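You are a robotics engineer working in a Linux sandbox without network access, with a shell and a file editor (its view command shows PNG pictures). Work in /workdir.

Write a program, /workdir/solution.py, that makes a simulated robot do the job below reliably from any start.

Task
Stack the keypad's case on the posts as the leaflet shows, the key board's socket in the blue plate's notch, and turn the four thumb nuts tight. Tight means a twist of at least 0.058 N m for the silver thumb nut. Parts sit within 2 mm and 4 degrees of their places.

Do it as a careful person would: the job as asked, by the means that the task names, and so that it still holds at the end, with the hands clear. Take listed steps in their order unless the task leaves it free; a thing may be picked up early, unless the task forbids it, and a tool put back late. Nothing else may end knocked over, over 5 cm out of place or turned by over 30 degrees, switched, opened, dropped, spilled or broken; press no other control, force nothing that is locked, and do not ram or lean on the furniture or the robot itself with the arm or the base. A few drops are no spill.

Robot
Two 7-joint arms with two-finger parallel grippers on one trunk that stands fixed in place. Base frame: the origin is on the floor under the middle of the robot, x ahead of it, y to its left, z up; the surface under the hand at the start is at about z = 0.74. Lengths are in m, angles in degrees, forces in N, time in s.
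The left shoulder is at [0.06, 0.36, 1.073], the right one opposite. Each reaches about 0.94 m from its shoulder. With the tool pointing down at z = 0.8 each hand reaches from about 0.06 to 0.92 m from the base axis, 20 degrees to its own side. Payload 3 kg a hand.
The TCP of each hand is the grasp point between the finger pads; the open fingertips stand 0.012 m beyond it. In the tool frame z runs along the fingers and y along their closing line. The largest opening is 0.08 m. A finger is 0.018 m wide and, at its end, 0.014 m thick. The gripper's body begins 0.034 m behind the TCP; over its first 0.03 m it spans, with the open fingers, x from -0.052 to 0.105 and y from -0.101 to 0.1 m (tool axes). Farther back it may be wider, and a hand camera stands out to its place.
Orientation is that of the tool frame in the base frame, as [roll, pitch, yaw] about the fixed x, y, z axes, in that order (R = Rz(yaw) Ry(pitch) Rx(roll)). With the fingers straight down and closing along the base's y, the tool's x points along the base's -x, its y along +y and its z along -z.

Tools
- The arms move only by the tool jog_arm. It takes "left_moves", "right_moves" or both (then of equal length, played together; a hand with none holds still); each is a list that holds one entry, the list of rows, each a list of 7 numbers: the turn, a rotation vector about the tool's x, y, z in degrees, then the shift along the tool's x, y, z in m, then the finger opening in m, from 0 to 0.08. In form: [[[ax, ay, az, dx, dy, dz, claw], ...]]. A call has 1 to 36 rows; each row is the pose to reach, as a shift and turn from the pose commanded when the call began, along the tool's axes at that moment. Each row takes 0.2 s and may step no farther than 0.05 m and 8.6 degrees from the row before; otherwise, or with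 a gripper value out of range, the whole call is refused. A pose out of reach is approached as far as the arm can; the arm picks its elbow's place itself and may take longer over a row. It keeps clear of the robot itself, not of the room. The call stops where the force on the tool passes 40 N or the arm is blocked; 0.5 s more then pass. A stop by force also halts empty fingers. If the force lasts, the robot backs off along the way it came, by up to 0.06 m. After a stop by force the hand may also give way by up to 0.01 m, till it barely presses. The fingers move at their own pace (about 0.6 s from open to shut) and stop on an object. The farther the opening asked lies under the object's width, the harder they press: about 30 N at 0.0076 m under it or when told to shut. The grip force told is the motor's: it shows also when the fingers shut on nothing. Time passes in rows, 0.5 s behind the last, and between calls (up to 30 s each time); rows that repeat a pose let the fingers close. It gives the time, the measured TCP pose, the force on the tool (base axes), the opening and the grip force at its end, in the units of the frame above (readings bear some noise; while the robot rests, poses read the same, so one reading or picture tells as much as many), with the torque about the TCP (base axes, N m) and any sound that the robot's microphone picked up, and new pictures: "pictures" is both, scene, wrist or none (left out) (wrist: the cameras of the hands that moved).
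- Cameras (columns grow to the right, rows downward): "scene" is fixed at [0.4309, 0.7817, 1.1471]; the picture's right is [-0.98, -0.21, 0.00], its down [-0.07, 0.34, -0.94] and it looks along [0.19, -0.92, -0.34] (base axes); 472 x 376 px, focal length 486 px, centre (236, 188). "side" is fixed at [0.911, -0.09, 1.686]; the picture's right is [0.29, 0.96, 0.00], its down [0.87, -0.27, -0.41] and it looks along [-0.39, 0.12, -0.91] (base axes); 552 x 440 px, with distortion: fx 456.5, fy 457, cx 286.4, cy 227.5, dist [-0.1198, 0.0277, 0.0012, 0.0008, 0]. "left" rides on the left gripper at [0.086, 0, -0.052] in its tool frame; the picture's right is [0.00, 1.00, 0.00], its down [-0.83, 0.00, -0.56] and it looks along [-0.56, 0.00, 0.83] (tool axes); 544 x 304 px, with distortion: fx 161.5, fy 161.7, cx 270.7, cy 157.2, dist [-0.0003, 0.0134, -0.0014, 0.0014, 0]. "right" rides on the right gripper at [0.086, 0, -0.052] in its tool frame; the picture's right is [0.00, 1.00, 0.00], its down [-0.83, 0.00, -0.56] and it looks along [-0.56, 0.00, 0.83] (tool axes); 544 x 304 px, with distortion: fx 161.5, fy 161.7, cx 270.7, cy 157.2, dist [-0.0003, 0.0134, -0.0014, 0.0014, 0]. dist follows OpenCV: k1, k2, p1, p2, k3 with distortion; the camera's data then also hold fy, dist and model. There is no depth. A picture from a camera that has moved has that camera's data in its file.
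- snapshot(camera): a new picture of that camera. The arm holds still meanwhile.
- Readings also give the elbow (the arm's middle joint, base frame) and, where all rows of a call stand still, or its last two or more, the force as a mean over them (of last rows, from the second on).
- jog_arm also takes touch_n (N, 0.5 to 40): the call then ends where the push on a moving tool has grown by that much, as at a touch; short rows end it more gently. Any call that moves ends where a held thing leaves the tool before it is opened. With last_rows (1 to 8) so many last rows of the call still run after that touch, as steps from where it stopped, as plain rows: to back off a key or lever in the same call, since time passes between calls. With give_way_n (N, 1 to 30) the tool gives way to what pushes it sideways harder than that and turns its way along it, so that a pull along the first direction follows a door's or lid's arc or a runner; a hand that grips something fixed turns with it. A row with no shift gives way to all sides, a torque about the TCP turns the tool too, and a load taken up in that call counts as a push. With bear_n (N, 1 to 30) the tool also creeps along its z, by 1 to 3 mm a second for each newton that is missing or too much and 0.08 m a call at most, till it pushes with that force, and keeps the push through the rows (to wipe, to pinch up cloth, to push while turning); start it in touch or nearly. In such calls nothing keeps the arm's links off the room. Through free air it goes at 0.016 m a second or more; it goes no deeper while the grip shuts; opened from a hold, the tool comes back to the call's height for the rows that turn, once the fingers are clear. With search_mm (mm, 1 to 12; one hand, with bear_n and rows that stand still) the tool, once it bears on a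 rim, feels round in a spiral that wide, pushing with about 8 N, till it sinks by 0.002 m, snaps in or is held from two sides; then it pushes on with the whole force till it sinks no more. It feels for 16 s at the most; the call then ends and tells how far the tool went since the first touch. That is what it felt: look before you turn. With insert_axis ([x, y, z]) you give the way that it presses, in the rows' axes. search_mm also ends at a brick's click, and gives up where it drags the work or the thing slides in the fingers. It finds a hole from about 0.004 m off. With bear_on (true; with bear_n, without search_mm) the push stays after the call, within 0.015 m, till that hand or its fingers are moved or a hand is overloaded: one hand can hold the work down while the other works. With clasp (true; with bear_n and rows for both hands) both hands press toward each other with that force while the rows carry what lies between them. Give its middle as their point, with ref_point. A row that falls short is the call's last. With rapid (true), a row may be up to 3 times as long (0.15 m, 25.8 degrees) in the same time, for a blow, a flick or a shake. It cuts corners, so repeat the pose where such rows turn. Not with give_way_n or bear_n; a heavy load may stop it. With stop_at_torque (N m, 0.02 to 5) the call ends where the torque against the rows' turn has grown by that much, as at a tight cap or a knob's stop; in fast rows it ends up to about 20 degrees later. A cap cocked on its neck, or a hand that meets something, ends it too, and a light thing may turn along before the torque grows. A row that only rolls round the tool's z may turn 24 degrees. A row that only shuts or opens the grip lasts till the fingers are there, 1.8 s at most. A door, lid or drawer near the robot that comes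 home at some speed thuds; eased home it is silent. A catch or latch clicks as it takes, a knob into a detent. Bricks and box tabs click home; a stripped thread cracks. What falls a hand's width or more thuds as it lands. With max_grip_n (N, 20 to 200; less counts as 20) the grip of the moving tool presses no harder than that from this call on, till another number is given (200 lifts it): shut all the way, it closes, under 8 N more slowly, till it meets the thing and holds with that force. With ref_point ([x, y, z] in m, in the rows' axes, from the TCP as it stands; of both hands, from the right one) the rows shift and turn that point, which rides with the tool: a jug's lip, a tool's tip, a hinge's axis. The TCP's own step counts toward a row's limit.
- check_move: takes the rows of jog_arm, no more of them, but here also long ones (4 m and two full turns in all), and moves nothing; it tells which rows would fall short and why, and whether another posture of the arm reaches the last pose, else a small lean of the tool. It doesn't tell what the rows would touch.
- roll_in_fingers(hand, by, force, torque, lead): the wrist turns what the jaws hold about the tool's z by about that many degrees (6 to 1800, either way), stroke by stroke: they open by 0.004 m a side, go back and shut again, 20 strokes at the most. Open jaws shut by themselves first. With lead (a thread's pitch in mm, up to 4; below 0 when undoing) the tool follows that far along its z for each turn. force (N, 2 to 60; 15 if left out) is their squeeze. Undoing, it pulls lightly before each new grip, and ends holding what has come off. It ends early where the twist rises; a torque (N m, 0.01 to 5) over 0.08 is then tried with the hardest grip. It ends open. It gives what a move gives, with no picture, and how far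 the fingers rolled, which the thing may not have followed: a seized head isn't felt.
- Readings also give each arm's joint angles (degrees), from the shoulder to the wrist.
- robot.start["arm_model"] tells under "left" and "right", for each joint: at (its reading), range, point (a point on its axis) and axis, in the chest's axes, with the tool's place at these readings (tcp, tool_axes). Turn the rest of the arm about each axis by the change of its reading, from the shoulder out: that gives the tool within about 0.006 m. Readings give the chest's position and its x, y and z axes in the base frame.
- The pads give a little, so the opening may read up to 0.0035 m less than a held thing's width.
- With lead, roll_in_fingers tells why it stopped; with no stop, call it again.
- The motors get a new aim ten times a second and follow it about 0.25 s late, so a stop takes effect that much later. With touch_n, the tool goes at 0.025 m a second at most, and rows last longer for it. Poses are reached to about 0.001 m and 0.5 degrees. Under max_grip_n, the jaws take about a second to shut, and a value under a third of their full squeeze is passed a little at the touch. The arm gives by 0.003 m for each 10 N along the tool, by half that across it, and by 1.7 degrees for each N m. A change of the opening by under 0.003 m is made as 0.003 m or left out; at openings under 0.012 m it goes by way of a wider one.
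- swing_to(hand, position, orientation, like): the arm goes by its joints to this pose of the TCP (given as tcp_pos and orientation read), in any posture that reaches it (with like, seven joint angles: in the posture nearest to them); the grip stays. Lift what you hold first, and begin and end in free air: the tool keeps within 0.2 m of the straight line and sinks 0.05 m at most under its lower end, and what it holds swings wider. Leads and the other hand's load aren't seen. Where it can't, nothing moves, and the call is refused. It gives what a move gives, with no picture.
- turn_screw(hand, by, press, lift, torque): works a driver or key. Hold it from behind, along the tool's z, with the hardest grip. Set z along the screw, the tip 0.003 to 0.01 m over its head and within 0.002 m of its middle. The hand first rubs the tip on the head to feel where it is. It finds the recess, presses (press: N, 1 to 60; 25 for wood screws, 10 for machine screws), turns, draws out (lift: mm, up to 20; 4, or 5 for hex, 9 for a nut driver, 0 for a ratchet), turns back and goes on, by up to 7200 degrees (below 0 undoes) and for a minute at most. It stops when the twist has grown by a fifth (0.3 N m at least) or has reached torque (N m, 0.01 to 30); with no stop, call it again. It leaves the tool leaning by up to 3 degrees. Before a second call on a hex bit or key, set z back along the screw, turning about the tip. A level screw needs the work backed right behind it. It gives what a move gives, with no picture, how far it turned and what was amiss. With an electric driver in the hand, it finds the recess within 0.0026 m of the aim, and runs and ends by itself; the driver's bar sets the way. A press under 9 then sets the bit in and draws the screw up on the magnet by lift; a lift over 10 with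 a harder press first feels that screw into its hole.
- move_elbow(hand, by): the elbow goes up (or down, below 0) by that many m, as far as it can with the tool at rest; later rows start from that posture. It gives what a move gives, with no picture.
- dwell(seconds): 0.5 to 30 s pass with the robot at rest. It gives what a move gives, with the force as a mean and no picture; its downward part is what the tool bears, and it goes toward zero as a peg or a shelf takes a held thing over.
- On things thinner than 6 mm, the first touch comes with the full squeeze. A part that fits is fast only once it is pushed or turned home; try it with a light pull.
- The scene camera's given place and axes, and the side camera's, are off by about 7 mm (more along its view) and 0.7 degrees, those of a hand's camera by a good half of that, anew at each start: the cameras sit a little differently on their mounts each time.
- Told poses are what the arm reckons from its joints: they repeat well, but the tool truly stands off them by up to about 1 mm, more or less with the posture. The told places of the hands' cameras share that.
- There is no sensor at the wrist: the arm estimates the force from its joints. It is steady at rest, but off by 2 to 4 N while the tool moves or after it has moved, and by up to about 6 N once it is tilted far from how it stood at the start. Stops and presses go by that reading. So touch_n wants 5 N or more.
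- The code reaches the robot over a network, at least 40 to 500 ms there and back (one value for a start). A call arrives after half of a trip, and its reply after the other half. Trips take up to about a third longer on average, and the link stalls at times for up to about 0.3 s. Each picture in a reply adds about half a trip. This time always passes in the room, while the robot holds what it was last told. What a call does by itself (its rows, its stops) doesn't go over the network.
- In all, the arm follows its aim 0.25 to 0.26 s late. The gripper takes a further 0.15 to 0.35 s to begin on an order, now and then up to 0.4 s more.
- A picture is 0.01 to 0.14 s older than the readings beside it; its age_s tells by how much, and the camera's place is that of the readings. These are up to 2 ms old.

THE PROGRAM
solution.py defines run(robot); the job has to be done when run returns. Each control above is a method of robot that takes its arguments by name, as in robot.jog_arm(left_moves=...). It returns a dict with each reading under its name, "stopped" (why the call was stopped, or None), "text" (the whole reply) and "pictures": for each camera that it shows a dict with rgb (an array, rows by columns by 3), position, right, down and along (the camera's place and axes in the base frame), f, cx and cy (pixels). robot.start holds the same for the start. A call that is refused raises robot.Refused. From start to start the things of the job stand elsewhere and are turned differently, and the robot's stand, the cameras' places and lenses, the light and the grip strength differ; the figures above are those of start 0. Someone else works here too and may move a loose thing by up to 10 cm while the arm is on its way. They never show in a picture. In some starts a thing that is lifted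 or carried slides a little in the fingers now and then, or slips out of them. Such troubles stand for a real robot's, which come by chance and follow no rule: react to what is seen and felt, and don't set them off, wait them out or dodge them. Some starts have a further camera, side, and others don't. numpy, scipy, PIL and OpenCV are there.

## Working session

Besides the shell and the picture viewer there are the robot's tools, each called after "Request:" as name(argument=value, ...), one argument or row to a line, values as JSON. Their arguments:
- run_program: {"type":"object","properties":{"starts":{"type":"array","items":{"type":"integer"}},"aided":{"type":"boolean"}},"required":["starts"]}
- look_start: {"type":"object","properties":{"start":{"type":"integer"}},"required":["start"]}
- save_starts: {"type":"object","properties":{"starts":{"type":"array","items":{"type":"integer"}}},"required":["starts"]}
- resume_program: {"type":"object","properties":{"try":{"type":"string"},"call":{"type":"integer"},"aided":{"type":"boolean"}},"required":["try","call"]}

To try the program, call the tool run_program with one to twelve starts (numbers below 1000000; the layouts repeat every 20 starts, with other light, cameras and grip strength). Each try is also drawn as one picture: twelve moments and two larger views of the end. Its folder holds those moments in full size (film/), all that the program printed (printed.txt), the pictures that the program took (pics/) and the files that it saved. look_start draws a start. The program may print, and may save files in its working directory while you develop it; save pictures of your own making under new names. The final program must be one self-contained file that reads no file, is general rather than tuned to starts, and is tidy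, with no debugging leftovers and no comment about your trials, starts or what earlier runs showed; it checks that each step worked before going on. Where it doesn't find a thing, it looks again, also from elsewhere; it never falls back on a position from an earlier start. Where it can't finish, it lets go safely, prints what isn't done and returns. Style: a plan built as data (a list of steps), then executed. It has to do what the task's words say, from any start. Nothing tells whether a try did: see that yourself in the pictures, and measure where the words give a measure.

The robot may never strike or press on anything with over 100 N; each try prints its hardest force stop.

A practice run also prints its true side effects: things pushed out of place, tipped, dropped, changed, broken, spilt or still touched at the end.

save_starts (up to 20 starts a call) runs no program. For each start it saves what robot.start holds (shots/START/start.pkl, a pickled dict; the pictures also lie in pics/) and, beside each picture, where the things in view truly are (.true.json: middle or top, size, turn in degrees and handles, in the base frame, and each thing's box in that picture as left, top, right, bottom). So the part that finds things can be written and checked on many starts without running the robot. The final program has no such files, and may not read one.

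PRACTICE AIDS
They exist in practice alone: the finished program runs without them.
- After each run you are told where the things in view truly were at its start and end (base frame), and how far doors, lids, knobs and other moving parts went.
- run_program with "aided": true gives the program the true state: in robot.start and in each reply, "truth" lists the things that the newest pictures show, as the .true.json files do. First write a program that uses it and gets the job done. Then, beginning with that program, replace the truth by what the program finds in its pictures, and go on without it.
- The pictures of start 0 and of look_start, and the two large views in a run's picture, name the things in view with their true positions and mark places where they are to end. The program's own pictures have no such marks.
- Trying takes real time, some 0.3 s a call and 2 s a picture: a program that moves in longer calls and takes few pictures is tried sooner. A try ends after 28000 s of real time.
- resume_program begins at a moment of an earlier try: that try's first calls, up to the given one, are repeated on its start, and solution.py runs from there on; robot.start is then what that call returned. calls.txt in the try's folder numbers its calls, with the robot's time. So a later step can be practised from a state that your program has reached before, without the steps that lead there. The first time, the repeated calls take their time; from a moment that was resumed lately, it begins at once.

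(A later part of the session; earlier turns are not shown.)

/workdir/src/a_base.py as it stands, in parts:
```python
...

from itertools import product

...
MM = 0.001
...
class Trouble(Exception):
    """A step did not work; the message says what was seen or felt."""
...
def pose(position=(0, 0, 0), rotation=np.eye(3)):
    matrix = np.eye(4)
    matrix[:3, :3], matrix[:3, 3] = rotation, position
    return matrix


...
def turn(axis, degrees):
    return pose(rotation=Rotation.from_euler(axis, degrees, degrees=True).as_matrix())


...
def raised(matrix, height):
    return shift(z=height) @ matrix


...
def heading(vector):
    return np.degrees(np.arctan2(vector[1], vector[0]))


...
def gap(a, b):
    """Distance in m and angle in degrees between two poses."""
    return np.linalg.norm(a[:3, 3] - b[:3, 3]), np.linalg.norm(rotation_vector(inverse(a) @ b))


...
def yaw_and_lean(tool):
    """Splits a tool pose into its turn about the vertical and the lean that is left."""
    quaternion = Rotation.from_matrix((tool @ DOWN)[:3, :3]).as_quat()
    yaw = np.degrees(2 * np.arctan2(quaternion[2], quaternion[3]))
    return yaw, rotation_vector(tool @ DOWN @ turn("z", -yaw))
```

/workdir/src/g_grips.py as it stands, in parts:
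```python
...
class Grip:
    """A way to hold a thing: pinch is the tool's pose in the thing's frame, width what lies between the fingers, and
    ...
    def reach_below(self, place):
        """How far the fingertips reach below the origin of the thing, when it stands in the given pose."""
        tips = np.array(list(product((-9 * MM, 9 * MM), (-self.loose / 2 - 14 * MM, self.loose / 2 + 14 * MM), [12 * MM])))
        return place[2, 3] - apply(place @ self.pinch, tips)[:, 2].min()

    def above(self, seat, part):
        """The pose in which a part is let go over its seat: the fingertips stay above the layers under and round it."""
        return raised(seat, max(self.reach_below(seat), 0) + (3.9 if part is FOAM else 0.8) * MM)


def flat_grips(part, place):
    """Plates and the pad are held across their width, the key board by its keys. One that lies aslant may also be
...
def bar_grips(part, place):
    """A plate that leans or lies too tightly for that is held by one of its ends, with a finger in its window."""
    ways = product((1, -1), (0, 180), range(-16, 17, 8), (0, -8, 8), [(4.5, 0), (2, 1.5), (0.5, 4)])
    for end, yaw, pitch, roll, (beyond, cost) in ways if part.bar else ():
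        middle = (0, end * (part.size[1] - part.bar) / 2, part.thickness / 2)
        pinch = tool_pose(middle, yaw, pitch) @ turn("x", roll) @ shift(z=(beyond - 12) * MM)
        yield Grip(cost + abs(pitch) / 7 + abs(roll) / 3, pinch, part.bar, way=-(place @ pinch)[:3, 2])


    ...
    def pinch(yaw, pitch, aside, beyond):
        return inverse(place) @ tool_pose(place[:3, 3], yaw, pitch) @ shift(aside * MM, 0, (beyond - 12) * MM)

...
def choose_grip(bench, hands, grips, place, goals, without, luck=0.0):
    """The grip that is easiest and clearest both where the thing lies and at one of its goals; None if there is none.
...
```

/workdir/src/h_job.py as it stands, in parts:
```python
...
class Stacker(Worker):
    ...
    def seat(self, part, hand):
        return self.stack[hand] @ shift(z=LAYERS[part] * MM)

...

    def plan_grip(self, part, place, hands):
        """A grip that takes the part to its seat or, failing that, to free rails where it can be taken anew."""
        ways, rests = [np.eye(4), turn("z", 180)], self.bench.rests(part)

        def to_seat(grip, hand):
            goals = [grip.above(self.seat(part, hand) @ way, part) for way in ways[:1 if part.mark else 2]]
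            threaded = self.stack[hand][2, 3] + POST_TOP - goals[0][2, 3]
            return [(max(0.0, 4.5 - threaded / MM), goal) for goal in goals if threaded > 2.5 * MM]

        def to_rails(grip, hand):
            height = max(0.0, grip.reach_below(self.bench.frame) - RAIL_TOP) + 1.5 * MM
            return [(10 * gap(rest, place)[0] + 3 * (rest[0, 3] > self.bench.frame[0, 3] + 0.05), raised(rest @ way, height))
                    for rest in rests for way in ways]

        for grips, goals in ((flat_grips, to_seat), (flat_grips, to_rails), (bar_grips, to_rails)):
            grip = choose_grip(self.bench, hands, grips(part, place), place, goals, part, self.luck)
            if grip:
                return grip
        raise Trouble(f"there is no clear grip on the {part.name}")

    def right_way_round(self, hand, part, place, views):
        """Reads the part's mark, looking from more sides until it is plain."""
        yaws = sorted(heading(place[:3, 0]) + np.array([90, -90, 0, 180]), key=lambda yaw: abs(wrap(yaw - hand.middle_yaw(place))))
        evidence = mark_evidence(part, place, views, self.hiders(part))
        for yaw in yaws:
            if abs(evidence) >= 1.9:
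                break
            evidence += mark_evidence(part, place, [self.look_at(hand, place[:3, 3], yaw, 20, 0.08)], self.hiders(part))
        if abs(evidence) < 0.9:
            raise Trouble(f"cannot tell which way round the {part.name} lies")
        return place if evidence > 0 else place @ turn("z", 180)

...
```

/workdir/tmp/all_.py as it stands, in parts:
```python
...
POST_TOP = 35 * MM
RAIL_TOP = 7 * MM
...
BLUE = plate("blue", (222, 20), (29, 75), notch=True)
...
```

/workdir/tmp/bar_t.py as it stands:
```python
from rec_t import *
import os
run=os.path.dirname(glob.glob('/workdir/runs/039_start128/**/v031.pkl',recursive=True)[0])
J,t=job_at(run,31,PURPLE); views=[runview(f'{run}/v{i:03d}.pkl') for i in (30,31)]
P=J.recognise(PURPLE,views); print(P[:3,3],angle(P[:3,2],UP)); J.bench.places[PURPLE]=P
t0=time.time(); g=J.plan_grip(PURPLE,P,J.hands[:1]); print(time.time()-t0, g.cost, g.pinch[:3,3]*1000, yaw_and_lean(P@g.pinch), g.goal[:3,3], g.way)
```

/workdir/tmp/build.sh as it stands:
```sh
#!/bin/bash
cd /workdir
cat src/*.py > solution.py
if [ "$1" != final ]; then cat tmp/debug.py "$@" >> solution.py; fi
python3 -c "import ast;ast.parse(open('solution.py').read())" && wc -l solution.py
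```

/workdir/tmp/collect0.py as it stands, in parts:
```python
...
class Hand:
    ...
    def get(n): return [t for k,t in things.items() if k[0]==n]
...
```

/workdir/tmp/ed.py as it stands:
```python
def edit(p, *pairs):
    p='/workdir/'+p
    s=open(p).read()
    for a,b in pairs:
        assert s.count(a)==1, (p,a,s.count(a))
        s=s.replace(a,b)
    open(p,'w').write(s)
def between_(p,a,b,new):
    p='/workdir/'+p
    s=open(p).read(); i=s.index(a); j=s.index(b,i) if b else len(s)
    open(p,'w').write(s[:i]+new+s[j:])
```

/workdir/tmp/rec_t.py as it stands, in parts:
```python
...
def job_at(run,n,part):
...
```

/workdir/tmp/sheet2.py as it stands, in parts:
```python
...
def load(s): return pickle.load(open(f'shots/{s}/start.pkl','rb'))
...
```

```bash
cd /workdir; export OMP_NUM_THREADS=1; cat > tmp/e1.py <<'EOF'
from ed import *
edit('src/a_base.py',("from itertools import product","from itertools import chain, product"))
edit('src/g_grips.py',("yield Grip(cost + abs(pitch) / 7 + abs(roll) / 3, pinch, part.bar","yield Grip(12 + cost + abs(pitch) / 7 + abs(roll) / 3, pinch, part.bar"))
between_('src/h_job.py','    def plan_grip(','    def right_way_round(','''    def plan_grip(self, part, place, hands):
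        """A grip that takes the part to its seat or, failing that, to free rails where it can be taken anew."""
        ways, rests = [(0, np.eye(4)), (30 if part.mark else 8, turn("z", 180))], self.bench.rests(part)

        def to_seat(grip, hand):
            goal = grip.above(self.seat(part, hand), part)
            threaded = (self.stack[hand][2, 3] + POST_TOP - goal[2, 3]) / MM
            return [(cost + max(0.0, 4.5 - threaded), goal @ way) for cost, way in ways[:1 if part.mark else 2] if threaded > 2.5]

        def to_rails(grip, hand):
            height = max(0.0, grip.reach_below(self.bench.frame) - RAIL_TOP) + 1.5 * MM
            return [(cost + 10 * gap(rest, place)[0] + 3 * (rest[0, 3] > self.bench.frame[0, 3] + 0.05), raised(rest @ way, height))
                    for rest in rests for cost, way in ways]

        for grips, goals in ((flat_grips(part, place), to_seat), (chain(flat_grips(part, place), bar_grips(part, place)), to_rails)):
            grip = choose_grip(self.bench, hands, grips, place, goals, part, self.luck)
            if grip:
                return grip
        raise Trouble(f"there is no clear grip on the {part.name}")

''')
EOF
cd tmp; python3 e1.py; python3 bar_t.py; cat > bar_t2.py <<'EOF'
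from rec_t import *
import os
run=os.path.dirname(glob.glob('/workdir/runs/042_start153/**/v061.pkl',recursive=True)[0])
J,t=job_at(run,61,BLUE)
for P in (pose((.6177,.1811,.7573))@turn('z',180), pose((.6177,.1811,.7573)), pose((.6177,.1811,.7573))@turn('z',120)):
    J.bench.places[BLUE]=P
    t0=time.time(); g=J.plan_grip(BLUE,P,J.hands[:1]); print(time.time()-t0, g.cost, g.pinch[:3,3]*1000, yaw_and_lean(P@g.pinch), g.goal[:3,3], heading(g.goal[:3,0]), g.way)
EOF
python3 bar_t2.py; python3 - <<'EOF'
import json,glob
for s in range(20):
    f=glob.glob(f'/workdir/shots/{s}/**/*scene.true.json',recursive=True)
    if not f: continue
    T=json.load(open(f[0])); T=T if isinstance(T,list) else T.get('things',T)
    print(s,[(t['name'][:5],t.get('yaw')) for t in T if t['name'].startswith(('blue','white','purple'))])
EOF
```

```text
[0.67 0.13 0.77] 36.40204201354485
50.806880950927734 14.285714285714285 [ 2.07 46.75  8.71] (np.float64(2.012699092825625), array([  0.95, -20.38,  -0.  ])) [0.67 0.23 0.76] [-0.35 -0.02  0.94]
1.8326013088226318 12.0 [-0.   46.75  9.  ] (np.float64(180.0), array([0., 0., 0.])) [0.62 0.18 0.76] 0.0 [ 0. -0.  1.]
0.4887404441833496 1.5 [ 0. 18.  9.] (np.float64(-89.99999999999999), array([-0., -0.,  0.])) [ 0.62 -0.05  0.76] 0.0 [0. 0. 1.]
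3.3095896244049072 4.5 [  0.  -18.   12.5] (np.float64(29.999999999999996), array([ 0., -0.,  0.])) [ 0.62 -0.05  0.76] 0.0 [0. 0. 1.]
0 [('purpl', -90.0), ('blue ', -90.0), ('white', -90.0)]
1 [('purpl', -90.0), ('blue ', -90.0), ('white', 78.0)]
2 [('purpl', -90.0), ('blue ', -90.0), ('white', -90.0)]
3 [('purpl', -90.0), ('blue ', -90.0), ('white', 178.0)]
4 [('purpl', -90.0), ('blue ', -90.0), ('white', -90.0)]
5 [('purpl', -90.0), ('blue ', -90.0), ('white', 179.0)]
6 [('purpl', -90.0), ('blue ', -90.0), ('white', -90.0)]
7 [('purpl', -90.0), ('blue ', -90.0), ('white', -90.0)]
8 [('purpl', -90.0), ('blue ', -90.0), ('white', 6.0)]
9 [('purpl', -90.0), ('blue ', -90.0), ('white', -90.0)]
10 [('purpl', -90.0), ('blue ', -90.0), ('white', 96.0)]
11 [('purpl', -90.0), ('blue ', -90.0), ('white', -90.0)]
12 [('purpl', -90.0), ('blue ', -90.0), ('white', 90.0)]
13 [('purpl', -90.0), ('blue ', -90.0), ('white', -90.0)]
14 [('purpl', -90.0), ('blue ', -90.0), ('white', 66.0)]
15 [('purpl', -90.0), ('blue ', -90.0), ('white', -90.0)]
16 [('purpl', -90.0), ('blue ', -90.0), ('white', -90.0)]
17 [('purpl', -90.0), ('blue ', -90.0), ('white', -90.0)]
18 [('purpl', -90.0), ('blue ', -90.0), ('white', 166.0)]
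19 [('purpl', -90.0), ('blue ', -90.0), ('white', -90.0)]
```

```bash
cd /workdir; tmp/build.sh final; python3 -m pyflakes solution.py 2>&1 | head; awk 'length>140' solution.py | wc -l; grep -n -i "start [0-9]\|trial\|debug\|open(" solution.py; cp solution.py tmp/final_v1.py
```

```text
1689 solution.py
python3.13: No module named pyflakes
0
300:    def residuals(trial):
301:        values = trial * spread
```

Request:
run_program(
  starts=[200,201,202,203,204,205,206,207,208,209,210,211],
  aided=false,
)

```text
start 200: the program ran to its end; ended at 1753 s after 625 calls; force stops 0; side effects: none; picture: runs/043_start200/film.png
truly, at the start (base frame, m): purple case plate middle [0.668, 0.231, 0.758], turned -90.0 degrees; blue case plate middle [0.752, -0.231, 0.758], turned -90.0 degrees; white key board middle [0.752, 0.089, 0.768], turned -90.0 degrees; teal case plate middle [0.584, -0.231, 0.758], turned -90.0 degrees; green case plate middle [0.752, 0.231, 0.758], turned -90.0 degrees; yellow case plate middle [0.752, -0.089, 0.758], turned -90.0 degrees; orange case plate middle [0.584, 0.231, 0.758], turned -90.0 degrees; red case plate middle [0.668, -0.231, 0.758], turned -90.0 degrees; grey foam pad middle [0.584, 0.104, 0.758], turned -90.0 degrees; silver thumb nut middle [0.668, 0.082, 0.756], turned 20.0 degrees; silver thumb nut middle [0.62, -0.027, 0.756], turned -92.0 degrees; silver thumb nut middle [0.617, -0.097, 0.756], turned -152.0 degrees; silver thumb nut middle [0.728, 0.006, 0.756], turned 136.0 degrees; brass bottom plate middle [0.668, 0.0, 0.767], turned -90.0 degrees; black kit board middle [0.668, 0.0, 0.749], turned -90.0 degrees; green plug middle [0.634, 0.585, 0.745], turned -90.0 degrees
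truly, at the end (base frame, m): purple case plate middle [0.668, 0.0, 0.758], turned -91.0 degrees; blue case plate middle [0.667, 0.0, 0.76], turned -90.0 degrees; white key board middle [0.668, 0.0, 0.772], turned -90.0 degrees; teal case plate middle [0.668, 0.0, 0.765], turned -90.0 degrees; green case plate middle [0.668, 0.0, 0.768], turned -90.0 degrees; yellow case plate middle [0.668, 0.0, 0.771], turned -90.0 degrees; orange case plate middle [0.668, 0.0, 0.774], turned -90.0 degrees; red case plate middle [0.667, 0.0, 0.777], turned -90.0 degrees; grey foam pad middle [0.667, 0.0, 0.758], turned -91.0 degrees; silver thumb nut middle [0.648, 0.049, 0.784], turned -88.0 degrees; silver thumb nut middle [0.647, -0.049, 0.784], turned -158.0 degrees; silver thumb nut middle [0.688, 0.049, 0.785], turned -138.0 degrees; silver thumb nut middle [0.687, -0.049, 0.785], turned -176.0 degrees
Trouble, trying to put on nut 2 and turn it tight: the fingers closed to 8.0 mm at the thumb nut
Done: the case is stacked and its four nuts are tight.

start 201: the program ran to its end; ended at 1926 s after 603 calls; force stops 0; side effects: none; picture: runs/043_start201/film.png
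truly, at the start (base frame, m): purple case plate middle [0.568, 0.231, 0.758], turned -90.0 degrees; blue case plate middle [0.652, -0.231, 0.758], turned -90.0 degrees; white key board middle [0.661, 0.1, 0.768], turned 78.0 degrees; teal case plate middle [0.484, -0.231, 0.758], turned -90.0 degrees; green case plate middle [0.652, 0.231, 0.758], turned -90.0 degrees; yellow case plate middle [0.652, -0.089, 0.758], turned -90.0 degrees; orange case plate middle [0.484, 0.231, 0.758], turned -90.0 degrees; red case plate middle [0.568, -0.231, 0.758], turned -90.0 degrees; grey foam pad middle [0.484, 0.104, 0.758], turned -90.0 degrees; silver thumb nut middle [0.465, -0.013, 0.756], turned -46.0 degrees; silver thumb nut middle [0.517, -0.025, 0.756], turned 38.0 degrees; silver thumb nut middle [0.469, -0.099, 0.756], turned -4.0 degrees; silver thumb nut middle [0.421, -0.144, 0.748], turned 18.0 degrees; brass bottom plate middle [0.568, 0.0, 0.767], turned -90.0 degrees; black kit board middle [0.568, 0.0, 0.749], turned -90.0 degrees; leaflet middle [0.814, 0.053, 0.873], turned -89.0 degrees
truly, at the end (base frame, m): purple case plate middle [0.568, 0.001, 0.758], turned -90.0 degrees; blue case plate middle [0.568, 0.001, 0.76], turned -90.0 degrees; white key board middle [0.568, 0.0, 0.772], turned -90.0 degrees; teal case plate middle [0.568, 0.001, 0.765], turned -90.0 degrees; green case plate middle [0.568, 0.0, 0.768], turned -90.0 degrees; yellow case plate middle [0.568, 0.001, 0.771], turned -90.0 degrees; orange case plate middle [0.568, 0.001, 0.774], turned -90.0 degrees; red case plate middle [0.568, 0.001, 0.776], turned -90.0 degrees; grey foam pad middle [0.569, 0.001, 0.758], turned -90.0 degrees; silver thumb nut middle [0.588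, -0.049, 0.785], turned -97.0 degrees; silver thumb nut middle [0.548, 0.05, 0.784], turned -27.0 degrees; silver thumb nut middle [0.588, 0.049, 0.785], turned -38.0 degrees; silver thumb nut middle [0.548, -0.048, 0.784], turned -96.0 degrees; green cable middle [0.438, 0.635, 0.743]; green plug middle [0.534, 0.685, 0.745], turned -90.0 degrees; second keyboard half middle [0.648, 0.637, 0.761], turned -90.0 degrees
Done: the case is stacked and its four nuts are tight.

start 202: the program ran to its end; ended at 1652 s after 565 calls; force stops 0; side effects: none; picture: runs/043_start202/film.png
truly, at the start (base frame, m): purple case plate middle [0.718, 0.181, 0.758], turned -90.0 degrees; blue case plate middle [0.802, -0.281, 0.758], turned -90.0 degrees; white key board middle [0.802, 0.039, 0.768], turned -90.0 degrees; teal case plate middle [0.634, -0.281, 0.758], turned -90.0 degrees; green case plate middle [0.802, 0.181, 0.758], turned -90.0 degrees; yellow case plate middle [0.802, -0.139, 0.758], turned -90.0 degrees; orange case plate middle [0.634, 0.181, 0.758], turned -90.0 degrees; red case plate middle [0.718, -0.281, 0.758], turned -90.0 degrees; grey foam pad middle [0.634, 0.054, 0.758], turned -90.0 degrees; silver thumb nut middle [0.724, 0.036, 0.756], turned -88.0 degrees; silver thumb nut middle [0.652, -0.006, 0.756], turned -110.0 degrees; silver thumb nut middle [0.611, -0.013, 0.756], turned 68.0 degrees; silver thumb nut middle [0.679, -0.168, 0.756], turned 130.0 degrees; green plug middle [0.684, 0.535, 0.745], turned -90.0 degrees; green cable middle [0.588, 0.585, 0.743]; brass bottom plate middle [0.718, -0.05, 0.767], turned -90.0 degrees
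truly, at the end (base frame, m): purple case plate middle [0.719, -0.05, 0.758], turned -90.0 degrees; blue case plate middle [0.719, -0.05, 0.76], turned -90.0 degrees; white key board middle [0.719, -0.05, 0.772], turned -90.0 degrees; teal case plate middle [0.719, -0.049, 0.765], turned -90.0 degrees; green case plate middle [0.719, -0.05, 0.768], turned -91.0 degrees; yellow case plate middle [0.719, -0.049, 0.771], turned -90.0 degrees; orange case plate middle [0.719, -0.049, 0.773], turned -90.0 degrees; red case plate middle [0.719, -0.049, 0.776], turned -90.0 degrees; grey foam pad middle [0.719, -0.049, 0.758], turned -90.0 degrees; silver thumb nut middle [0.698, -0.098, 0.784], turned 86.0 degrees; silver thumb nut middle [0.699, 0.0, 0.784], turned -164.0 degrees; silver thumb nut middle [0.738, -0.098, 0.785], turned 52.0 degrees; silver thumb nut middle [0.739, 0.0, 0.785], turned 129.0 degrees; green cable middle [0.588, 0.585, 0.743]; green plug middle [0.684, 0.535, 0.745], turned -90.0 degrees; green plug middle [0.684, 0.635, 0.745], turned -90.0 degrees
Done: the case is stacked and its four nuts are tight.

start 203: the program ran to its end; ended at 257 s after 146 calls; force stops 1, the hardest at 40 N; side effects: none; picture: runs/043_start203/film.png
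truly, at the start (base frame, m): purple case plate middle [0.718, 0.331, 0.758], turned -90.0 degrees; blue case plate middle [0.802, -0.131, 0.758], turned -90.0 degrees; white key board middle [0.758, 0.214, 0.765], turned 178.0 degrees; teal case plate middle [0.634, -0.131, 0.758], turned -90.0 degrees; green case plate middle [0.802, 0.331, 0.758], turned -90.0 degrees; yellow case plate middle [0.802, 0.011, 0.758], turned -90.0 degrees; orange case plate middle [0.634, 0.331, 0.758], turned -90.0 degrees; red case plate middle [0.718, -0.131, 0.758], turned -90.0 degrees; grey foam pad middle [0.634, 0.204, 0.758], turned -90.0 degrees; silver thumb nut middle [0.67, 0.186, 0.756], turned -101.0 degrees; silver thumb nut middle [0.658, 0.07, 0.756], turned -111.0 degrees; silver thumb nut middle [0.672, -0.008, 0.756], turned 100.0 degrees; silver thumb nut middle [0.586, 0.218, 0.748], turned 85.0 degrees; brass bottom plate middle [0.718, 0.1, 0.767], turned -90.0 degrees; black kit board middle [0.718, 0.1, 0.749], turned -90.0 degrees; leaflet middle [0.956, 0.084, 0.873], turned -88.0 degrees
truly, at the end (base frame, m): purple case plate middle [0.718, 0.331, 0.758], turned -90.0 degrees; blue case plate middle [0.802, -0.131, 0.758], turned -90.0 degrees; white key board middle [0.758, 0.214, 0.765], turned 178.0 degrees; teal case plate middle [0.634, -0.131, 0.758], turned -90.0 degrees; green case plate middle [0.802, 0.331, 0.758], turned -90.0 degrees; yellow case plate middle [0.802, 0.011, 0.758], turned -90.0 degrees; orange case plate middle [0.634, 0.331, 0.758], turned -90.0 degrees; red case plate middle [0.718, -0.131, 0.758], turned -90.0 degrees; grey foam pad middle [0.634, 0.204, 0.758], turned -90.0 degrees; silver thumb nut middle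 [0.67, 0.186, 0.756], turned -101.0 degrees; silver thumb nut middle [0.658, 0.07, 0.756], turned -111.0 degrees; silver thumb nut middle [0.672, -0.008, 0.756], turned 100.0 degrees; silver thumb nut middle [0.586, 0.218, 0.748], turned 85.0 degrees; brass bottom plate middle [0.718, 0.1, 0.767], turned -90.0 degrees; black kit board middle [0.718, 0.1, 0.749], turned -90.0 degrees; leaflet middle [0.956, 0.084, 0.873], turned -88.0 degrees
Trouble, trying to get the left hand ready: the left camera's pictures of the plates do not agree
Trouble, trying to get the left hand ready: the left camera's pictures of the plates do not agree
Trouble, trying to get the left hand ready: the left camera's pictures of the plates do not agree
Trouble, trying to get the left hand ready: the left camera's pictures of the plates do not agree
Trouble, trying to get the left hand ready: the left camera's pictures of the plates do not agree
Trouble, trying to get the left hand ready: the left camera's pictures of the plates do not agree
Trouble, trying to get the left hand ready: the left camera's pictures of the plates do not agree
Not done: get the left hand ready; get the right hand ready; survey the parts; stack the purple plate; stack the foam pad; stack the blue plate; stack the key board; stack the teal plate; stack the green plate; stack the yellow plate; stack the orange plate; stack the red plate; measure where the case stands; put on nut 1 and turn it tight; put on nut 2 and turn it tight; put on nut 3 and turn it tight; put on nut 4 and turn it tight; check that the case sits in its nest; take the hands clear

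start 204: the program ran to its end; ended at 1954 s after 735 calls; force stops 0; side effects: none; picture: runs/043_start204/film.png
truly, at the start (base frame, m): purple case plate middle [0.718, 0.131, 0.758], turned -90.0 degrees; blue case plate middle [0.802, -0.331, 0.758], turned -90.0 degrees; white key board middle [0.802, -0.011, 0.768], turned -90.0 degrees; teal case plate middle [0.634, -0.331, 0.758], turned -90.0 degrees; green case plate middle [0.802, 0.131, 0.758], turned -90.0 degrees; yellow case plate middle [0.802, -0.189, 0.758], turned -90.0 degrees; orange case plate middle [0.634, 0.131, 0.758], turned -90.0 degrees; red case plate middle [0.718, -0.331, 0.758], turned -90.0 degrees; grey foam pad middle [0.634, 0.004, 0.758], turned -90.0 degrees; silver thumb nut middle [0.614, -0.107, 0.756], turned -38.0 degrees; silver thumb nut middle [0.703, -0.001, 0.756], turned 172.0 degrees; silver thumb nut middle [0.624, -0.18, 0.756], turned -112.0 degrees; silver thumb nut middle [0.711, -0.197, 0.756], turned 170.0 degrees; brass bottom plate middle [0.718, -0.1, 0.767], turned -90.0 degrees; black kit board middle [0.718, -0.1, 0.749], turned -90.0 degrees
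truly, at the end (base frame, m): purple case plate middle [0.718, -0.101, 0.758], turned -90.0 degrees; blue case plate middle [0.718, -0.1, 0.76], turned -90.0 degrees; white key board middle [0.719, -0.1, 0.772], turned -90.0 degrees; teal case plate middle [0.719, -0.1, 0.765], turned -90.0 degrees; green case plate middle [0.719, -0.101, 0.768], turned -90.0 degrees; yellow case plate middle [0.719, -0.1, 0.77], turned -90.0 degrees; orange case plate middle [0.719, -0.1, 0.773], turned -90.0 degrees; red case plate middle [0.718, -0.1, 0.776], turned -90.0 degrees; grey foam pad middle [0.718, -0.1, 0.758], turned -89.0 degrees; silver thumb nut middle [0.738, -0.051, 0.785], turned -105.0 degrees; silver thumb nut middle [0.699, -0.149, 0.784], turned -123.0 degrees; silver thumb nut middle [0.698, -0.051, 0.784], turned 176.0 degrees; silver thumb nut middle [0.739, -0.149, 0.785], turned 125.0 degrees; green cable middle [0.588, 0.535, 0.743]
Trouble, trying to put on nut 3 and turn it tight: the right hand did not arrive: stopped in row 5 (right hand): the held thing left the tool; the commanded pose is now the measured one
Trouble, trying to put on nut 3 and turn it tight: the right hand did not arrive: stopped in row 22 (right hand): the held thing left the tool; the commanded pose is now the measured one
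Done: the case is stacked and its four nuts are tight.

start 205: the program ran to its end; ended at 1921 s after 597 calls; force stops 0; side effects: none; picture: runs/043_start205/film.png
truly, at the start (base frame, m): purple case plate middle [0.718, 0.181, 0.758], turned -90.0 degrees; blue case plate middle [0.802, -0.281, 0.758], turned -90.0 degrees; white key board middle [0.767, 0.082, 0.766], turned 179.0 degrees; teal case plate middle [0.634, -0.281, 0.758], turned -90.0 degrees; green case plate middle [0.802, 0.181, 0.758], turned -90.0 degrees; yellow case plate middle [0.802, -0.139, 0.758], turned -90.0 degrees; orange case plate middle [0.634, 0.181, 0.758], turned -90.0 degrees; red case plate middle [0.718, -0.281, 0.758], turned -90.0 degrees; grey foam pad middle [0.634, 0.054, 0.758], turned -90.0 degrees; silver thumb nut middle [0.682, 0.071, 0.756], turned -116.0 degrees; silver thumb nut middle [0.681, 0.03, 0.756], turned 32.0 degrees; silver thumb nut middle [0.58, -0.001, 0.746], turned 102.0 degrees; silver thumb nut middle [0.593, -0.051, 0.746], turned -114.0 degrees; brass bottom plate middle [0.718, -0.05, 0.767], turned -90.0 degrees; black kit board middle [0.718, -0.05, 0.749], turned -90.0 degrees; green plug middle [0.684, 0.535, 0.745], turned -90.0 degrees
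truly, at the end (base frame, m): purple case plate middle [0.717, -0.051, 0.758], turned -90.0 degrees; blue case plate middle [0.718, -0.05, 0.76], turned -90.0 degrees; white key board middle [0.718, -0.051, 0.772], turned -90.0 degrees; teal case plate middle [0.718, -0.05, 0.765], turned -90.0 degrees; green case plate middle [0.718, -0.05, 0.768], turned -90.0 degrees; yellow case plate middle [0.718, -0.05, 0.771], turned -90.0 degrees; orange case plate middle [0.718, -0.05, 0.774], turned -90.0 degrees; red case plate middle [0.718, -0.05, 0.777], turned -90.0 degrees; grey foam pad middle [0.719, -0.05, 0.758], turned -90.0 degrees; silver thumb nut middle [0.738, -0.099, 0.785], turned -164.0 degrees; silver thumb nut middle [0.738, -0.001, 0.785], turned -72.0 degrees; silver thumb nut middle [0.698, -0.099, 0.784], turned -38.0 degrees; silver thumb nut middle [0.698, -0.001, 0.784], turned -142.0 degrees; green cable middle [0.588, 0.585, 0.743]; green plug middle [0.684, 0.535, 0.745], turned -90.0 degrees
Done: the case is stacked and its four nuts are tight.

start 206: the program ran to its end; ended at 1655 s after 560 calls; force stops 0; side effects: none; picture: runs/043_start206/film.png
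truly, at the start (base frame, m): purple case plate middle [0.568, 0.231, 0.758], turned -90.0 degrees; blue case plate middle [0.652, -0.231, 0.758], turned -90.0 degrees; white key board middle [0.652, 0.089, 0.768], turned -90.0 degrees; teal case plate middle [0.484, -0.231, 0.758], turned -90.0 degrees; green case plate middle [0.652, 0.231, 0.758], turned -90.0 degrees; yellow case plate middle [0.652, -0.089, 0.758], turned -90.0 degrees; orange case plate middle [0.484, 0.231, 0.758], turned -90.0 degrees; red case plate middle [0.568, -0.231, 0.758], turned -90.0 degrees; grey foam pad middle [0.484, 0.104, 0.758], turned -90.0 degrees; silver thumb nut middle [0.512, -0.046, 0.756], turned 77.0 degrees; silver thumb nut middle [0.545, 0.089, 0.756], turned 13.0 degrees; silver thumb nut middle [0.546, -0.133, 0.756], turned -85.0 degrees; silver thumb nut middle [0.553, -0.098, 0.756], turned 18.0 degrees; brass bottom plate middle [0.568, 0.0, 0.767], turned -90.0 degrees; black kit board middle [0.568, 0.0, 0.749], turned -90.0 degrees; leaflet middle [0.823, -0.057, 0.873], turned -96.0 degrees
truly, at the end (base frame, m): purple case plate middle [0.567, -0.001, 0.758], turned -90.0 degrees; blue case plate middle [0.568, -0.001, 0.76], turned -90.0 degrees; white key board middle [0.568, -0.001, 0.772], turned -90.0 degrees; teal case plate middle [0.568, 0.0, 0.765], turned -90.0 degrees; green case plate middle [0.567, -0.001, 0.767], turned -90.0 degrees; yellow case plate middle [0.567, -0.001, 0.77], turned -90.0 degrees; orange case plate middle [0.568, -0.001, 0.773], turned -90.0 degrees; red case plate middle [0.567, 0.0, 0.776], turned -90.0 degrees; grey foam pad middle [0.568, -0.001, 0.758], turned -88.0 degrees; silver thumb nut middle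 [0.588, -0.049, 0.785], turned 69.0 degrees; silver thumb nut middle [0.548, -0.049, 0.784], turned 175.0 degrees; silver thumb nut middle [0.548, 0.049, 0.784], turned 21.0 degrees; silver thumb nut middle [0.588, 0.049, 0.785], turned -38.0 degrees; green cable middle [0.438, 0.635, 0.743]; green plug middle [0.534, 0.685, 0.745], turned -90.0 degrees; second keyboard half middle [0.648, 0.637, 0.761], turned -90.0 degrees
Done: the case is stacked and its four nuts are tight.

start 207: the program ran to its end; ended at 1715 s after 588 calls; force stops 0; side effects: none; picture: runs/043_start207/film.png
truly, at the start (base frame, m): purple case plate middle [0.618, 0.231, 0.758], turned -90.0 degrees; blue case plate middle [0.702, -0.231, 0.758], turned -90.0 degrees; white key board middle [0.702, 0.089, 0.768], turned -90.0 degrees; teal case plate middle [0.534, -0.231, 0.758], turned -90.0 degrees; green case plate middle [0.702, 0.231, 0.758], turned -90.0 degrees; yellow case plate middle [0.702, -0.089, 0.758], turned -90.0 degrees; orange case plate middle [0.534, 0.231, 0.758], turned -90.0 degrees; red case plate middle [0.618, -0.231, 0.758], turned -90.0 degrees; grey foam pad middle [0.534, 0.104, 0.758], turned -90.0 degrees; silver thumb nut middle [0.588, 0.096, 0.756], turned -9.0 degrees; silver thumb nut middle [0.534, -0.028, 0.756], turned -90.0 degrees; silver thumb nut middle [0.642, 0.099, 0.756], turned 87.0 degrees; silver thumb nut middle [0.619, -0.101, 0.756], turned -70.0 degrees; brass bottom plate middle [0.618, 0.0, 0.767], turned -90.0 degrees; black kit board middle [0.618, 0.0, 0.749], turned -90.0 degrees; green plug middle [0.584, 0.585, 0.745], turned -90.0 degrees
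truly, at the end (base frame, m): purple case plate middle [0.618, 0.0, 0.758], turned -90.0 degrees; blue case plate middle [0.618, 0.0, 0.76], turned -90.0 degrees; white key board middle [0.618, 0.0, 0.772], turned -90.0 degrees; teal case plate middle [0.618, 0.0, 0.765], turned -90.0 degrees; green case plate middle [0.618, -0.001, 0.767], turned -90.0 degrees; yellow case plate middle [0.618, -0.001, 0.77], turned -90.0 degrees; orange case plate middle [0.618, 0.0, 0.773], turned -90.0 degrees; red case plate middle [0.618, 0.0, 0.776], turned -90.0 degrees; grey foam pad middle [0.619, 0.0, 0.758], turned -90.0 degrees; silver thumb nut middle [0.638, 0.049, 0.785], turned 0.0 degrees; silver thumb nut middle [0.598, -0.049, 0.784], turned -3.0 degrees; silver thumb nut middle [0.598, 0.049, 0.784], turned -4.0 degrees; silver thumb nut middle [0.638, -0.049, 0.785], turned -99.0 degrees; green cable middle [0.488, 0.635, 0.743]; second keyboard half middle [0.698, 0.637, 0.761], turned -90.0 degrees
Trouble, trying to stack the foam pad: the foam pad has left the fingers
Done: the case is stacked and its four nuts are tight.

start 208: the program ran to its end; ended at 1737 s after 559 calls; force stops 0; side effects: none; picture: runs/043_start208/film.png
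truly, at the start (base frame, m): purple case plate middle [0.668, 0.231, 0.758], turned -90.0 degrees; blue case plate middle [0.752, -0.231, 0.758], turned -90.0 degrees; white key board middle [0.706, 0.118, 0.765], turned 6.0 degrees; teal case plate middle [0.584, -0.231, 0.758], turned -90.0 degrees; green case plate middle [0.752, 0.231, 0.758], turned -90.0 degrees; yellow case plate middle [0.752, -0.089, 0.758], turned -90.0 degrees; orange case plate middle [0.584, 0.231, 0.758], turned -90.0 degrees; red case plate middle [0.668, -0.231, 0.758], turned -90.0 degrees; grey foam pad middle [0.584, 0.104, 0.758], turned -90.0 degrees; silver thumb nut middle [0.584, 0.007, 0.756], turned 139.0 degrees; silver thumb nut middle [0.584, -0.028, 0.756], turned -90.0 degrees; silver thumb nut middle [0.63, -0.121, 0.756], turned -13.0 degrees; silver thumb nut middle [0.672, -0.116, 0.756], turned 11.0 degrees; brass bottom plate middle [0.668, 0.0, 0.767], turned -90.0 degrees; black kit board middle [0.668, 0.0, 0.749], turned -90.0 degrees
truly, at the end (base frame, m): purple case plate middle [0.669, 0.0, 0.758], turned -90.0 degrees; blue case plate middle [0.669, -0.001, 0.76], turned -90.0 degrees; white key board middle [0.669, 0.0, 0.772], turned -90.0 degrees; teal case plate middle [0.669, 0.0, 0.765], turned -90.0 degrees; green case plate middle [0.668, 0.0, 0.768], turned -90.0 degrees; yellow case plate middle [0.669, 0.0, 0.771], turned -90.0 degrees; orange case plate middle [0.668, 0.0, 0.774], turned -90.0 degrees; red case plate middle [0.668, 0.0, 0.777], turned -90.0 degrees; grey foam pad middle [0.669, 0.0, 0.758], turned -91.0 degrees; silver thumb nut middle [0.689, -0.049, 0.785], turned 121.0 degrees; silver thumb nut middle [0.649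, 0.049, 0.785], turned -156.0 degrees; silver thumb nut middle [0.649, -0.049, 0.784], turned 145.0 degrees; silver thumb nut middle [0.689, 0.049, 0.785], turned 31.0 degrees; green cable middle [0.538, 0.635, 0.743]; green plug middle [0.634, 0.585, 0.745], turned -90.0 degrees; second keyboard half middle [0.748, 0.637, 0.761], turned -90.0 degrees
Done: the case is stacked and its four nuts are tight.

start 209: the program ran to its end; ended at 1855 s after 613 calls; force stops 0; side effects: none; picture: runs/043_start209/film.png
truly, at the start (base frame, m): purple case plate middle [0.568, 0.231, 0.758], turned -90.0 degrees; blue case plate middle [0.652, -0.231, 0.758], turned -90.0 degrees; white key board middle [0.652, 0.089, 0.768], turned -90.0 degrees; teal case plate middle [0.484, -0.231, 0.758], turned -90.0 degrees; green case plate middle [0.652, 0.231, 0.758], turned -90.0 degrees; yellow case plate middle [0.652, -0.089, 0.758], turned -90.0 degrees; orange case plate middle [0.484, 0.231, 0.758], turned -90.0 degrees; red case plate middle [0.568, -0.231, 0.758], turned -90.0 degrees; grey foam pad middle [0.484, 0.104, 0.758], turned -90.0 degrees; silver thumb nut middle [0.524, 0.095, 0.756], turned 62.0 degrees; silver thumb nut middle [0.535, 0.153, 0.756], turned 1.0 degrees; silver thumb nut middle [0.424, 0.012, 0.746], turned 136.0 degrees; silver thumb nut middle [0.458, -0.102, 0.756], turned 89.0 degrees; brass bottom plate middle [0.568, 0.0, 0.767], turned -90.0 degrees; black kit board middle [0.568, 0.0, 0.749], turned -90.0 degrees; leaflet middle [0.823, 0.075, 0.873], turned -84.0 degrees
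truly, at the end (base frame, m): purple case plate middle [0.568, -0.001, 0.758], turned -90.0 degrees; blue case plate middle [0.568, 0.0, 0.76], turned -90.0 degrees; white key board middle [0.568, -0.001, 0.772], turned -90.0 degrees; teal case plate middle [0.568, 0.0, 0.765], turned -90.0 degrees; green case plate middle [0.568, 0.0, 0.768], turned -90.0 degrees; yellow case plate middle [0.568, 0.0, 0.771], turned -90.0 degrees; orange case plate middle [0.568, 0.0, 0.774], turned -90.0 degrees; red case plate middle [0.568, 0.0, 0.777], turned -90.0 degrees; grey foam pad middle [0.568, -0.001, 0.758], turned -89.0 degrees; silver thumb nut middle [0.548, 0.049, 0.785], turned -66.0 degrees; silver thumb nut middle [0.588, 0.049, 0.785], turned -148.0 degrees; silver thumb nut middle [0.548, -0.049, 0.785], turned 55.0 degrees; silver thumb nut middle [0.588, -0.049, 0.785], turned 143.0 degrees; green plug middle [0.534, 0.585, 0.745], turned -90.0 degrees; green cable middle [0.438, 0.635, 0.743]; second keyboard half middle [0.648, 0.637, 0.761], turned -90.0 degrees
Done: the case is stacked and its four nuts are tight.

start 210: the program ran to its end; ended at 2029 s after 680 calls; force stops 0; side effects: none; picture: runs/043_start210/film.png
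truly, at the start (base frame, m): purple case plate middle [0.718, 0.231, 0.758], turned -90.0 degrees; blue case plate middle [0.802, -0.231, 0.758], turned -90.0 degrees; white key board middle [0.843, 0.106, 0.759], turned 96.0 degrees; teal case plate middle [0.634, -0.231, 0.758], turned -90.0 degrees; green case plate middle [0.802, 0.231, 0.758], turned -90.0 degrees; yellow case plate middle [0.802, -0.089, 0.758], turned -90.0 degrees; orange case plate middle [0.634, 0.231, 0.758], turned -90.0 degrees; red case plate middle [0.718, -0.231, 0.758], turned -90.0 degrees; grey foam pad middle [0.634, 0.104, 0.758], turned -90.0 degrees; silver thumb nut middle [0.699, 0.095, 0.756], turned 120.0 degrees; silver thumb nut middle [0.634, -0.028, 0.756], turned -90.0 degrees; silver thumb nut middle [0.577, -0.015, 0.746], turned 122.0 degrees; silver thumb nut middle [0.82, 0.01, 0.756], turned -139.0 degrees; brass bottom plate middle [0.718, 0.0, 0.767], turned -90.0 degrees; black kit board middle [0.718, 0.0, 0.749], turned -90.0 degrees
truly, at the end (base frame, m): purple case plate middle [0.718, 0.0, 0.758], turned -90.0 degrees; blue case plate middle [0.718, 0.0, 0.76], turned -90.0 degrees; white key board middle [0.718, 0.0, 0.772], turned -90.0 degrees; teal case plate middle [0.718, 0.0, 0.765], turned -90.0 degrees; green case plate middle [0.718, 0.0, 0.768], turned -90.0 degrees; yellow case plate middle [0.718, 0.0, 0.771], turned -90.0 degrees; orange case plate middle [0.718, 0.0, 0.773], turned -90.0 degrees; red case plate middle [0.718, 0.0, 0.776], turned -90.0 degrees; grey foam pad middle [0.718, 0.0, 0.758], turned -91.0 degrees; silver thumb nut middle [0.737, -0.049, 0.785], turned -44.0 degrees; silver thumb nut middle [0.738,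 0.049, 0.785], turned -84.0 degrees; silver thumb nut middle [0.698, 0.049, 0.784], turned 153.0 degrees; silver thumb nut middle [0.697, -0.049, 0.784], turned 26.0 degrees; green plug middle [0.684, 0.585, 0.745], turned -90.0 degrees
Done: the case is stacked and its four nuts are tight.

start 211: the program ran to its end; ended at 1670 s after 586 calls; force stops 0; side effects: none; picture: runs/043_start211/film.png
truly, at the start (base frame, m): purple case plate middle [0.718, 0.281, 0.758], turned -90.0 degrees; blue case plate middle [0.802, -0.181, 0.758], turned -90.0 degrees; white key board middle [0.802, 0.139, 0.768], turned -90.0 degrees; teal case plate middle [0.634, -0.181, 0.758], turned -90.0 degrees; green case plate middle [0.802, 0.281, 0.758], turned -90.0 degrees; yellow case plate middle [0.802, -0.039, 0.758], turned -90.0 degrees; orange case plate middle [0.634, 0.281, 0.758], turned -90.0 degrees; red case plate middle [0.718, -0.181, 0.758], turned -90.0 degrees; grey foam pad middle [0.634, 0.154, 0.758], turned -90.0 degrees; silver thumb nut middle [0.675, 0.137, 0.756], turned -47.0 degrees; silver thumb nut middle [0.634, 0.022, 0.756], turned -90.0 degrees; silver thumb nut middle [0.611, 0.096, 0.756], turned -179.0 degrees; silver thumb nut middle [0.664, -0.07, 0.756], turned 24.0 degrees; brass bottom plate middle [0.718, 0.05, 0.767], turned -90.0 degrees; black kit board middle [0.718, 0.05, 0.749], turned -90.0 degrees
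truly, at the end (base frame, m): purple case plate middle [0.718, 0.05, 0.758], turned -90.0 degrees; blue case plate middle [0.718, 0.05, 0.76], turned -90.0 degrees; white key board middle [0.719, 0.05, 0.772], turned -90.0 degrees; teal case plate middle [0.719, 0.05, 0.765], turned -90.0 degrees; green case plate middle [0.718, 0.05, 0.768], turned -90.0 degrees; yellow case plate middle [0.718, 0.05, 0.771], turned -90.0 degrees; orange case plate middle [0.718, 0.05, 0.774], turned -90.0 degrees; red case plate middle [0.718, 0.05, 0.776], turned -90.0 degrees; grey foam pad middle [0.718, 0.05, 0.758], turned -90.0 degrees; silver thumb nut middle [0.698, 0.001, 0.784], turned 95.0 degrees; silver thumb nut middle [0.738, 0.001, 0.785], turned -88.0 degrees; silver thumb nut middle [0.738, 0.099, 0.785], turned -165.0 degrees; silver thumb nut middle [0.698, 0.099, 0.784], turned -158.0 degrees; green cable middle [0.588, 0.685, 0.743]; green plug middle [0.684, 0.635, 0.745], turned -90.0 degrees
Trouble, trying to stack the red plate: the right hand did not arrive: stopped in row 2 (right hand): the held thing left the tool; the commanded pose is now the measured one
Done: the case is stacked and its four nuts are tight.
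```

```bash
cd /workdir; ls runs/043_start203 runs/043_start203/pics | head -70; cut -c1-260 runs/043_start203/calls.txt | head -50
```

```text
runs/043_start203:
calls.txt
film
film.png
pics
printed.txt
solution.py

runs/043_start203/pics:
000_left.json
000_left.png
000_right.json
000_right.png
000_scene.json
000_scene.png
000_side.json
000_side.png
002_left.json
002_left.png
004_right.json
004_right.png
022_left.json
022_left.png
024_left.json
024_left.png
027_left.json
027_left.png
029_left.json
029_left.png
032_left.json
032_left.png
048_left.json
048_left.png
050_left.json
050_left.png
053_left.json
053_left.png
055_left.json
055_left.png
058_left.json
058_left.png
073_left.json
073_left.png
076_left.json
076_left.png
078_left.json
078_left.png
080_left.json
080_left.png
083_left.json
083_left.png
097_left.json
097_left.png
100_left.json
100_left.png
102_left.json
102_left.png
104_left.json
104_left.png
107_left.json
107_left.png
121_left.json
121_left.png
123_left.json
123_left.png
125_left.json
125_left.png
127_left.json
127_left.png
130_left.json
1 1.8 s jog_arm
2 2.0 s snapshot
3 4.2 s jog_arm
4 4.4 s snapshot
5 16.0 s jog_arm
6 19.6 s jog_arm
7 21.1 s jog_arm
8 23.9 s jog_arm
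9 25.0 s jog_arm
10 26.8 s jog_arm
11 27.9 s jog_arm
12 29.9 s jog_arm
13 30.9 s jog_arm
14 32.1 s jog_arm
15 37.2 s jog_arm
16 38.1 s jog_arm
17 38.3 s snapshot
18 41.3 s jog_arm
19 41.5 s snapshot
20 45.1 s jog_arm
21 45.3 s snapshot
22 46.9 s jog_arm
23 47.1 s snapshot
24 50.5 s jog_arm
25 50.7 s snapshot
26 51.9 s jog_arm
27 55.2 s jog_arm
28 56.7 s jog_arm
29 59.1 s jog_arm
30 60.2 s jog_arm
31 62.2 s jog_arm
32 63.3 s jog_arm
33 65.1 s jog_arm
34 66.2 s jog_arm
35 67.3 s jog_arm
36 72.5 s jog_arm
37 72.7 s snapshot
38 75.7 s jog_arm
39 75.9 s snapshot
40 79.5 s jog_arm
41 79.7 s snapshot
42 81.4 s jog_arm
43 81.6 s snapshot
44 84.9 s jog_arm
45 85.1 s snapshot
46 86.4 s jog_arm
47 89.9 s jog_arm
48 91.4 s jog_arm
49 94.1 s jog_arm
50 95.2 s jog_arm
```

View /workdir/runs/043_start203/film.png

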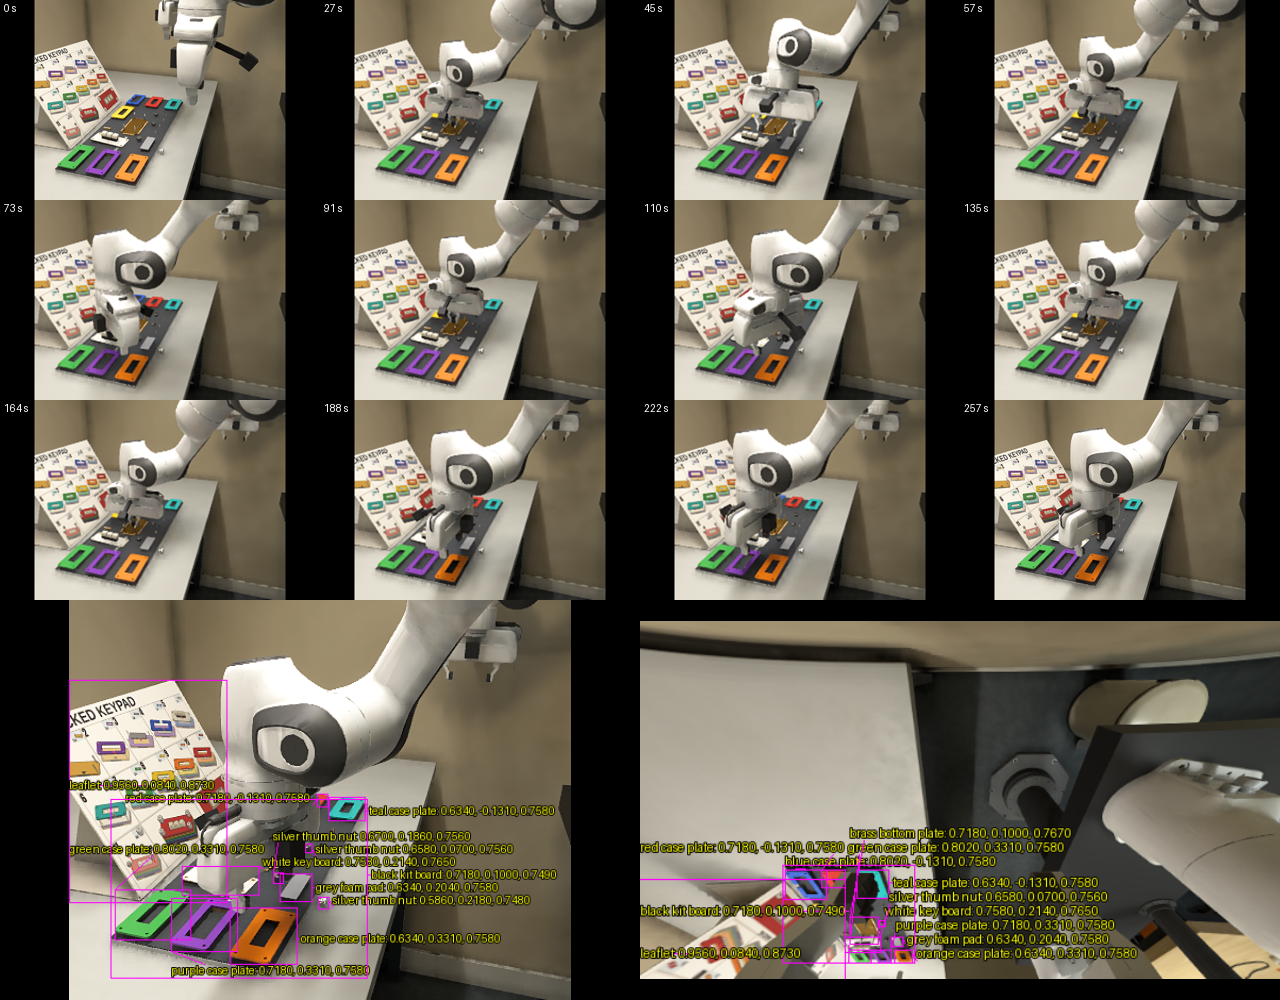

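```bash
cd /workdir; cat runs/043_start203/pics/022_left.json; echo; ls runs/043_start203/pics | grep png | tr '\n' ' '; cat runs/043_start203/printed.txt | head -20; grep -n -i "stop" runs/043_start203/calls.txt | head; python3 - <<'EOF'
import cv2,numpy as np
ims=[cv2.imread(f'/workdir/runs/043_start203/pics/{n}.png') for n in ('002_left','004_right','022_left','024_left','027_left','029_left','032_left','048_left')]
ims=[cv2.resize(i,None,fx=1.2,fy=1.2) for i in ims]
cv2.imwrite('/workdir/tmp/a.png',np.vstack([np.hstack(ims[i:i+2]) for i in range(0,8,2)]))
EOF
```

```text
{"position": [0.584, 0.2554, 0.8782], "right": [-0.8189, 0.5739, 0.0003], "down": [0.4753, 0.6779, 0.5608], "along": [0.3216, 0.4594, -0.828], "f": 161.5, "cx": 270.7, "cy": 157.2, "fy": 161.7, "dist": [-0.0003, 0.0134, -0.0014, 0.0014, 0], "model": "radial", "age_s": 0.026}
000_left.png 000_right.png 000_scene.png 000_side.png 002_left.png 004_right.png 022_left.png 024_left.png 027_left.png 029_left.png 032_left.png 048_left.png 050_left.png 053_left.png 055_left.png 058_left.png 073_left.png 076_left.png 078_left.png 080_left.png 083_left.png 097_left.png 100_left.png 102_left.png 104_left.png 107_left.png 121_left.png 123_left.png 125_left.png 127_left.png 130_left.png 144_left.png 146_left.png 148_left.png 150_left.png 153_left.png 166_left.png 169_left.png 171_left.png 173_left.png 175_left.png Trouble, trying to get the left hand ready: the left camera's pictures of the plates do not agree
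Trouble, trying to get the left hand ready: the left camera's pictures of the plates do not agree
Trouble, trying to get the left hand ready: the left camera's pictures of the plates do not agree
Trouble, trying to get the left hand ready: the left camera's pictures of the plates do not agree
Trouble, trying to get the left hand ready: the left camera's pictures of the plates do not agree
Trouble, trying to get the left hand ready: the left camera's pictures of the plates do not agree
Trouble, trying to get the left hand ready: the left camera's pictures of the plates do not agree
Not done: get the left hand ready; get the right hand ready; survey the parts; stack the purple plate; stack the foam pad; stack the blue plate; stack the key board; stack the teal plate; stack the green plate; stack the yellow plate; stack the orange plate; stack the red plate; measure where the case stands; put on nut 1 and turn it tight; put on nut 2 and turn it tight; put on nut 3 and turn it tight; put on nut 4 and turn it tight; check that the case sits in its nest; take the hands clear
```

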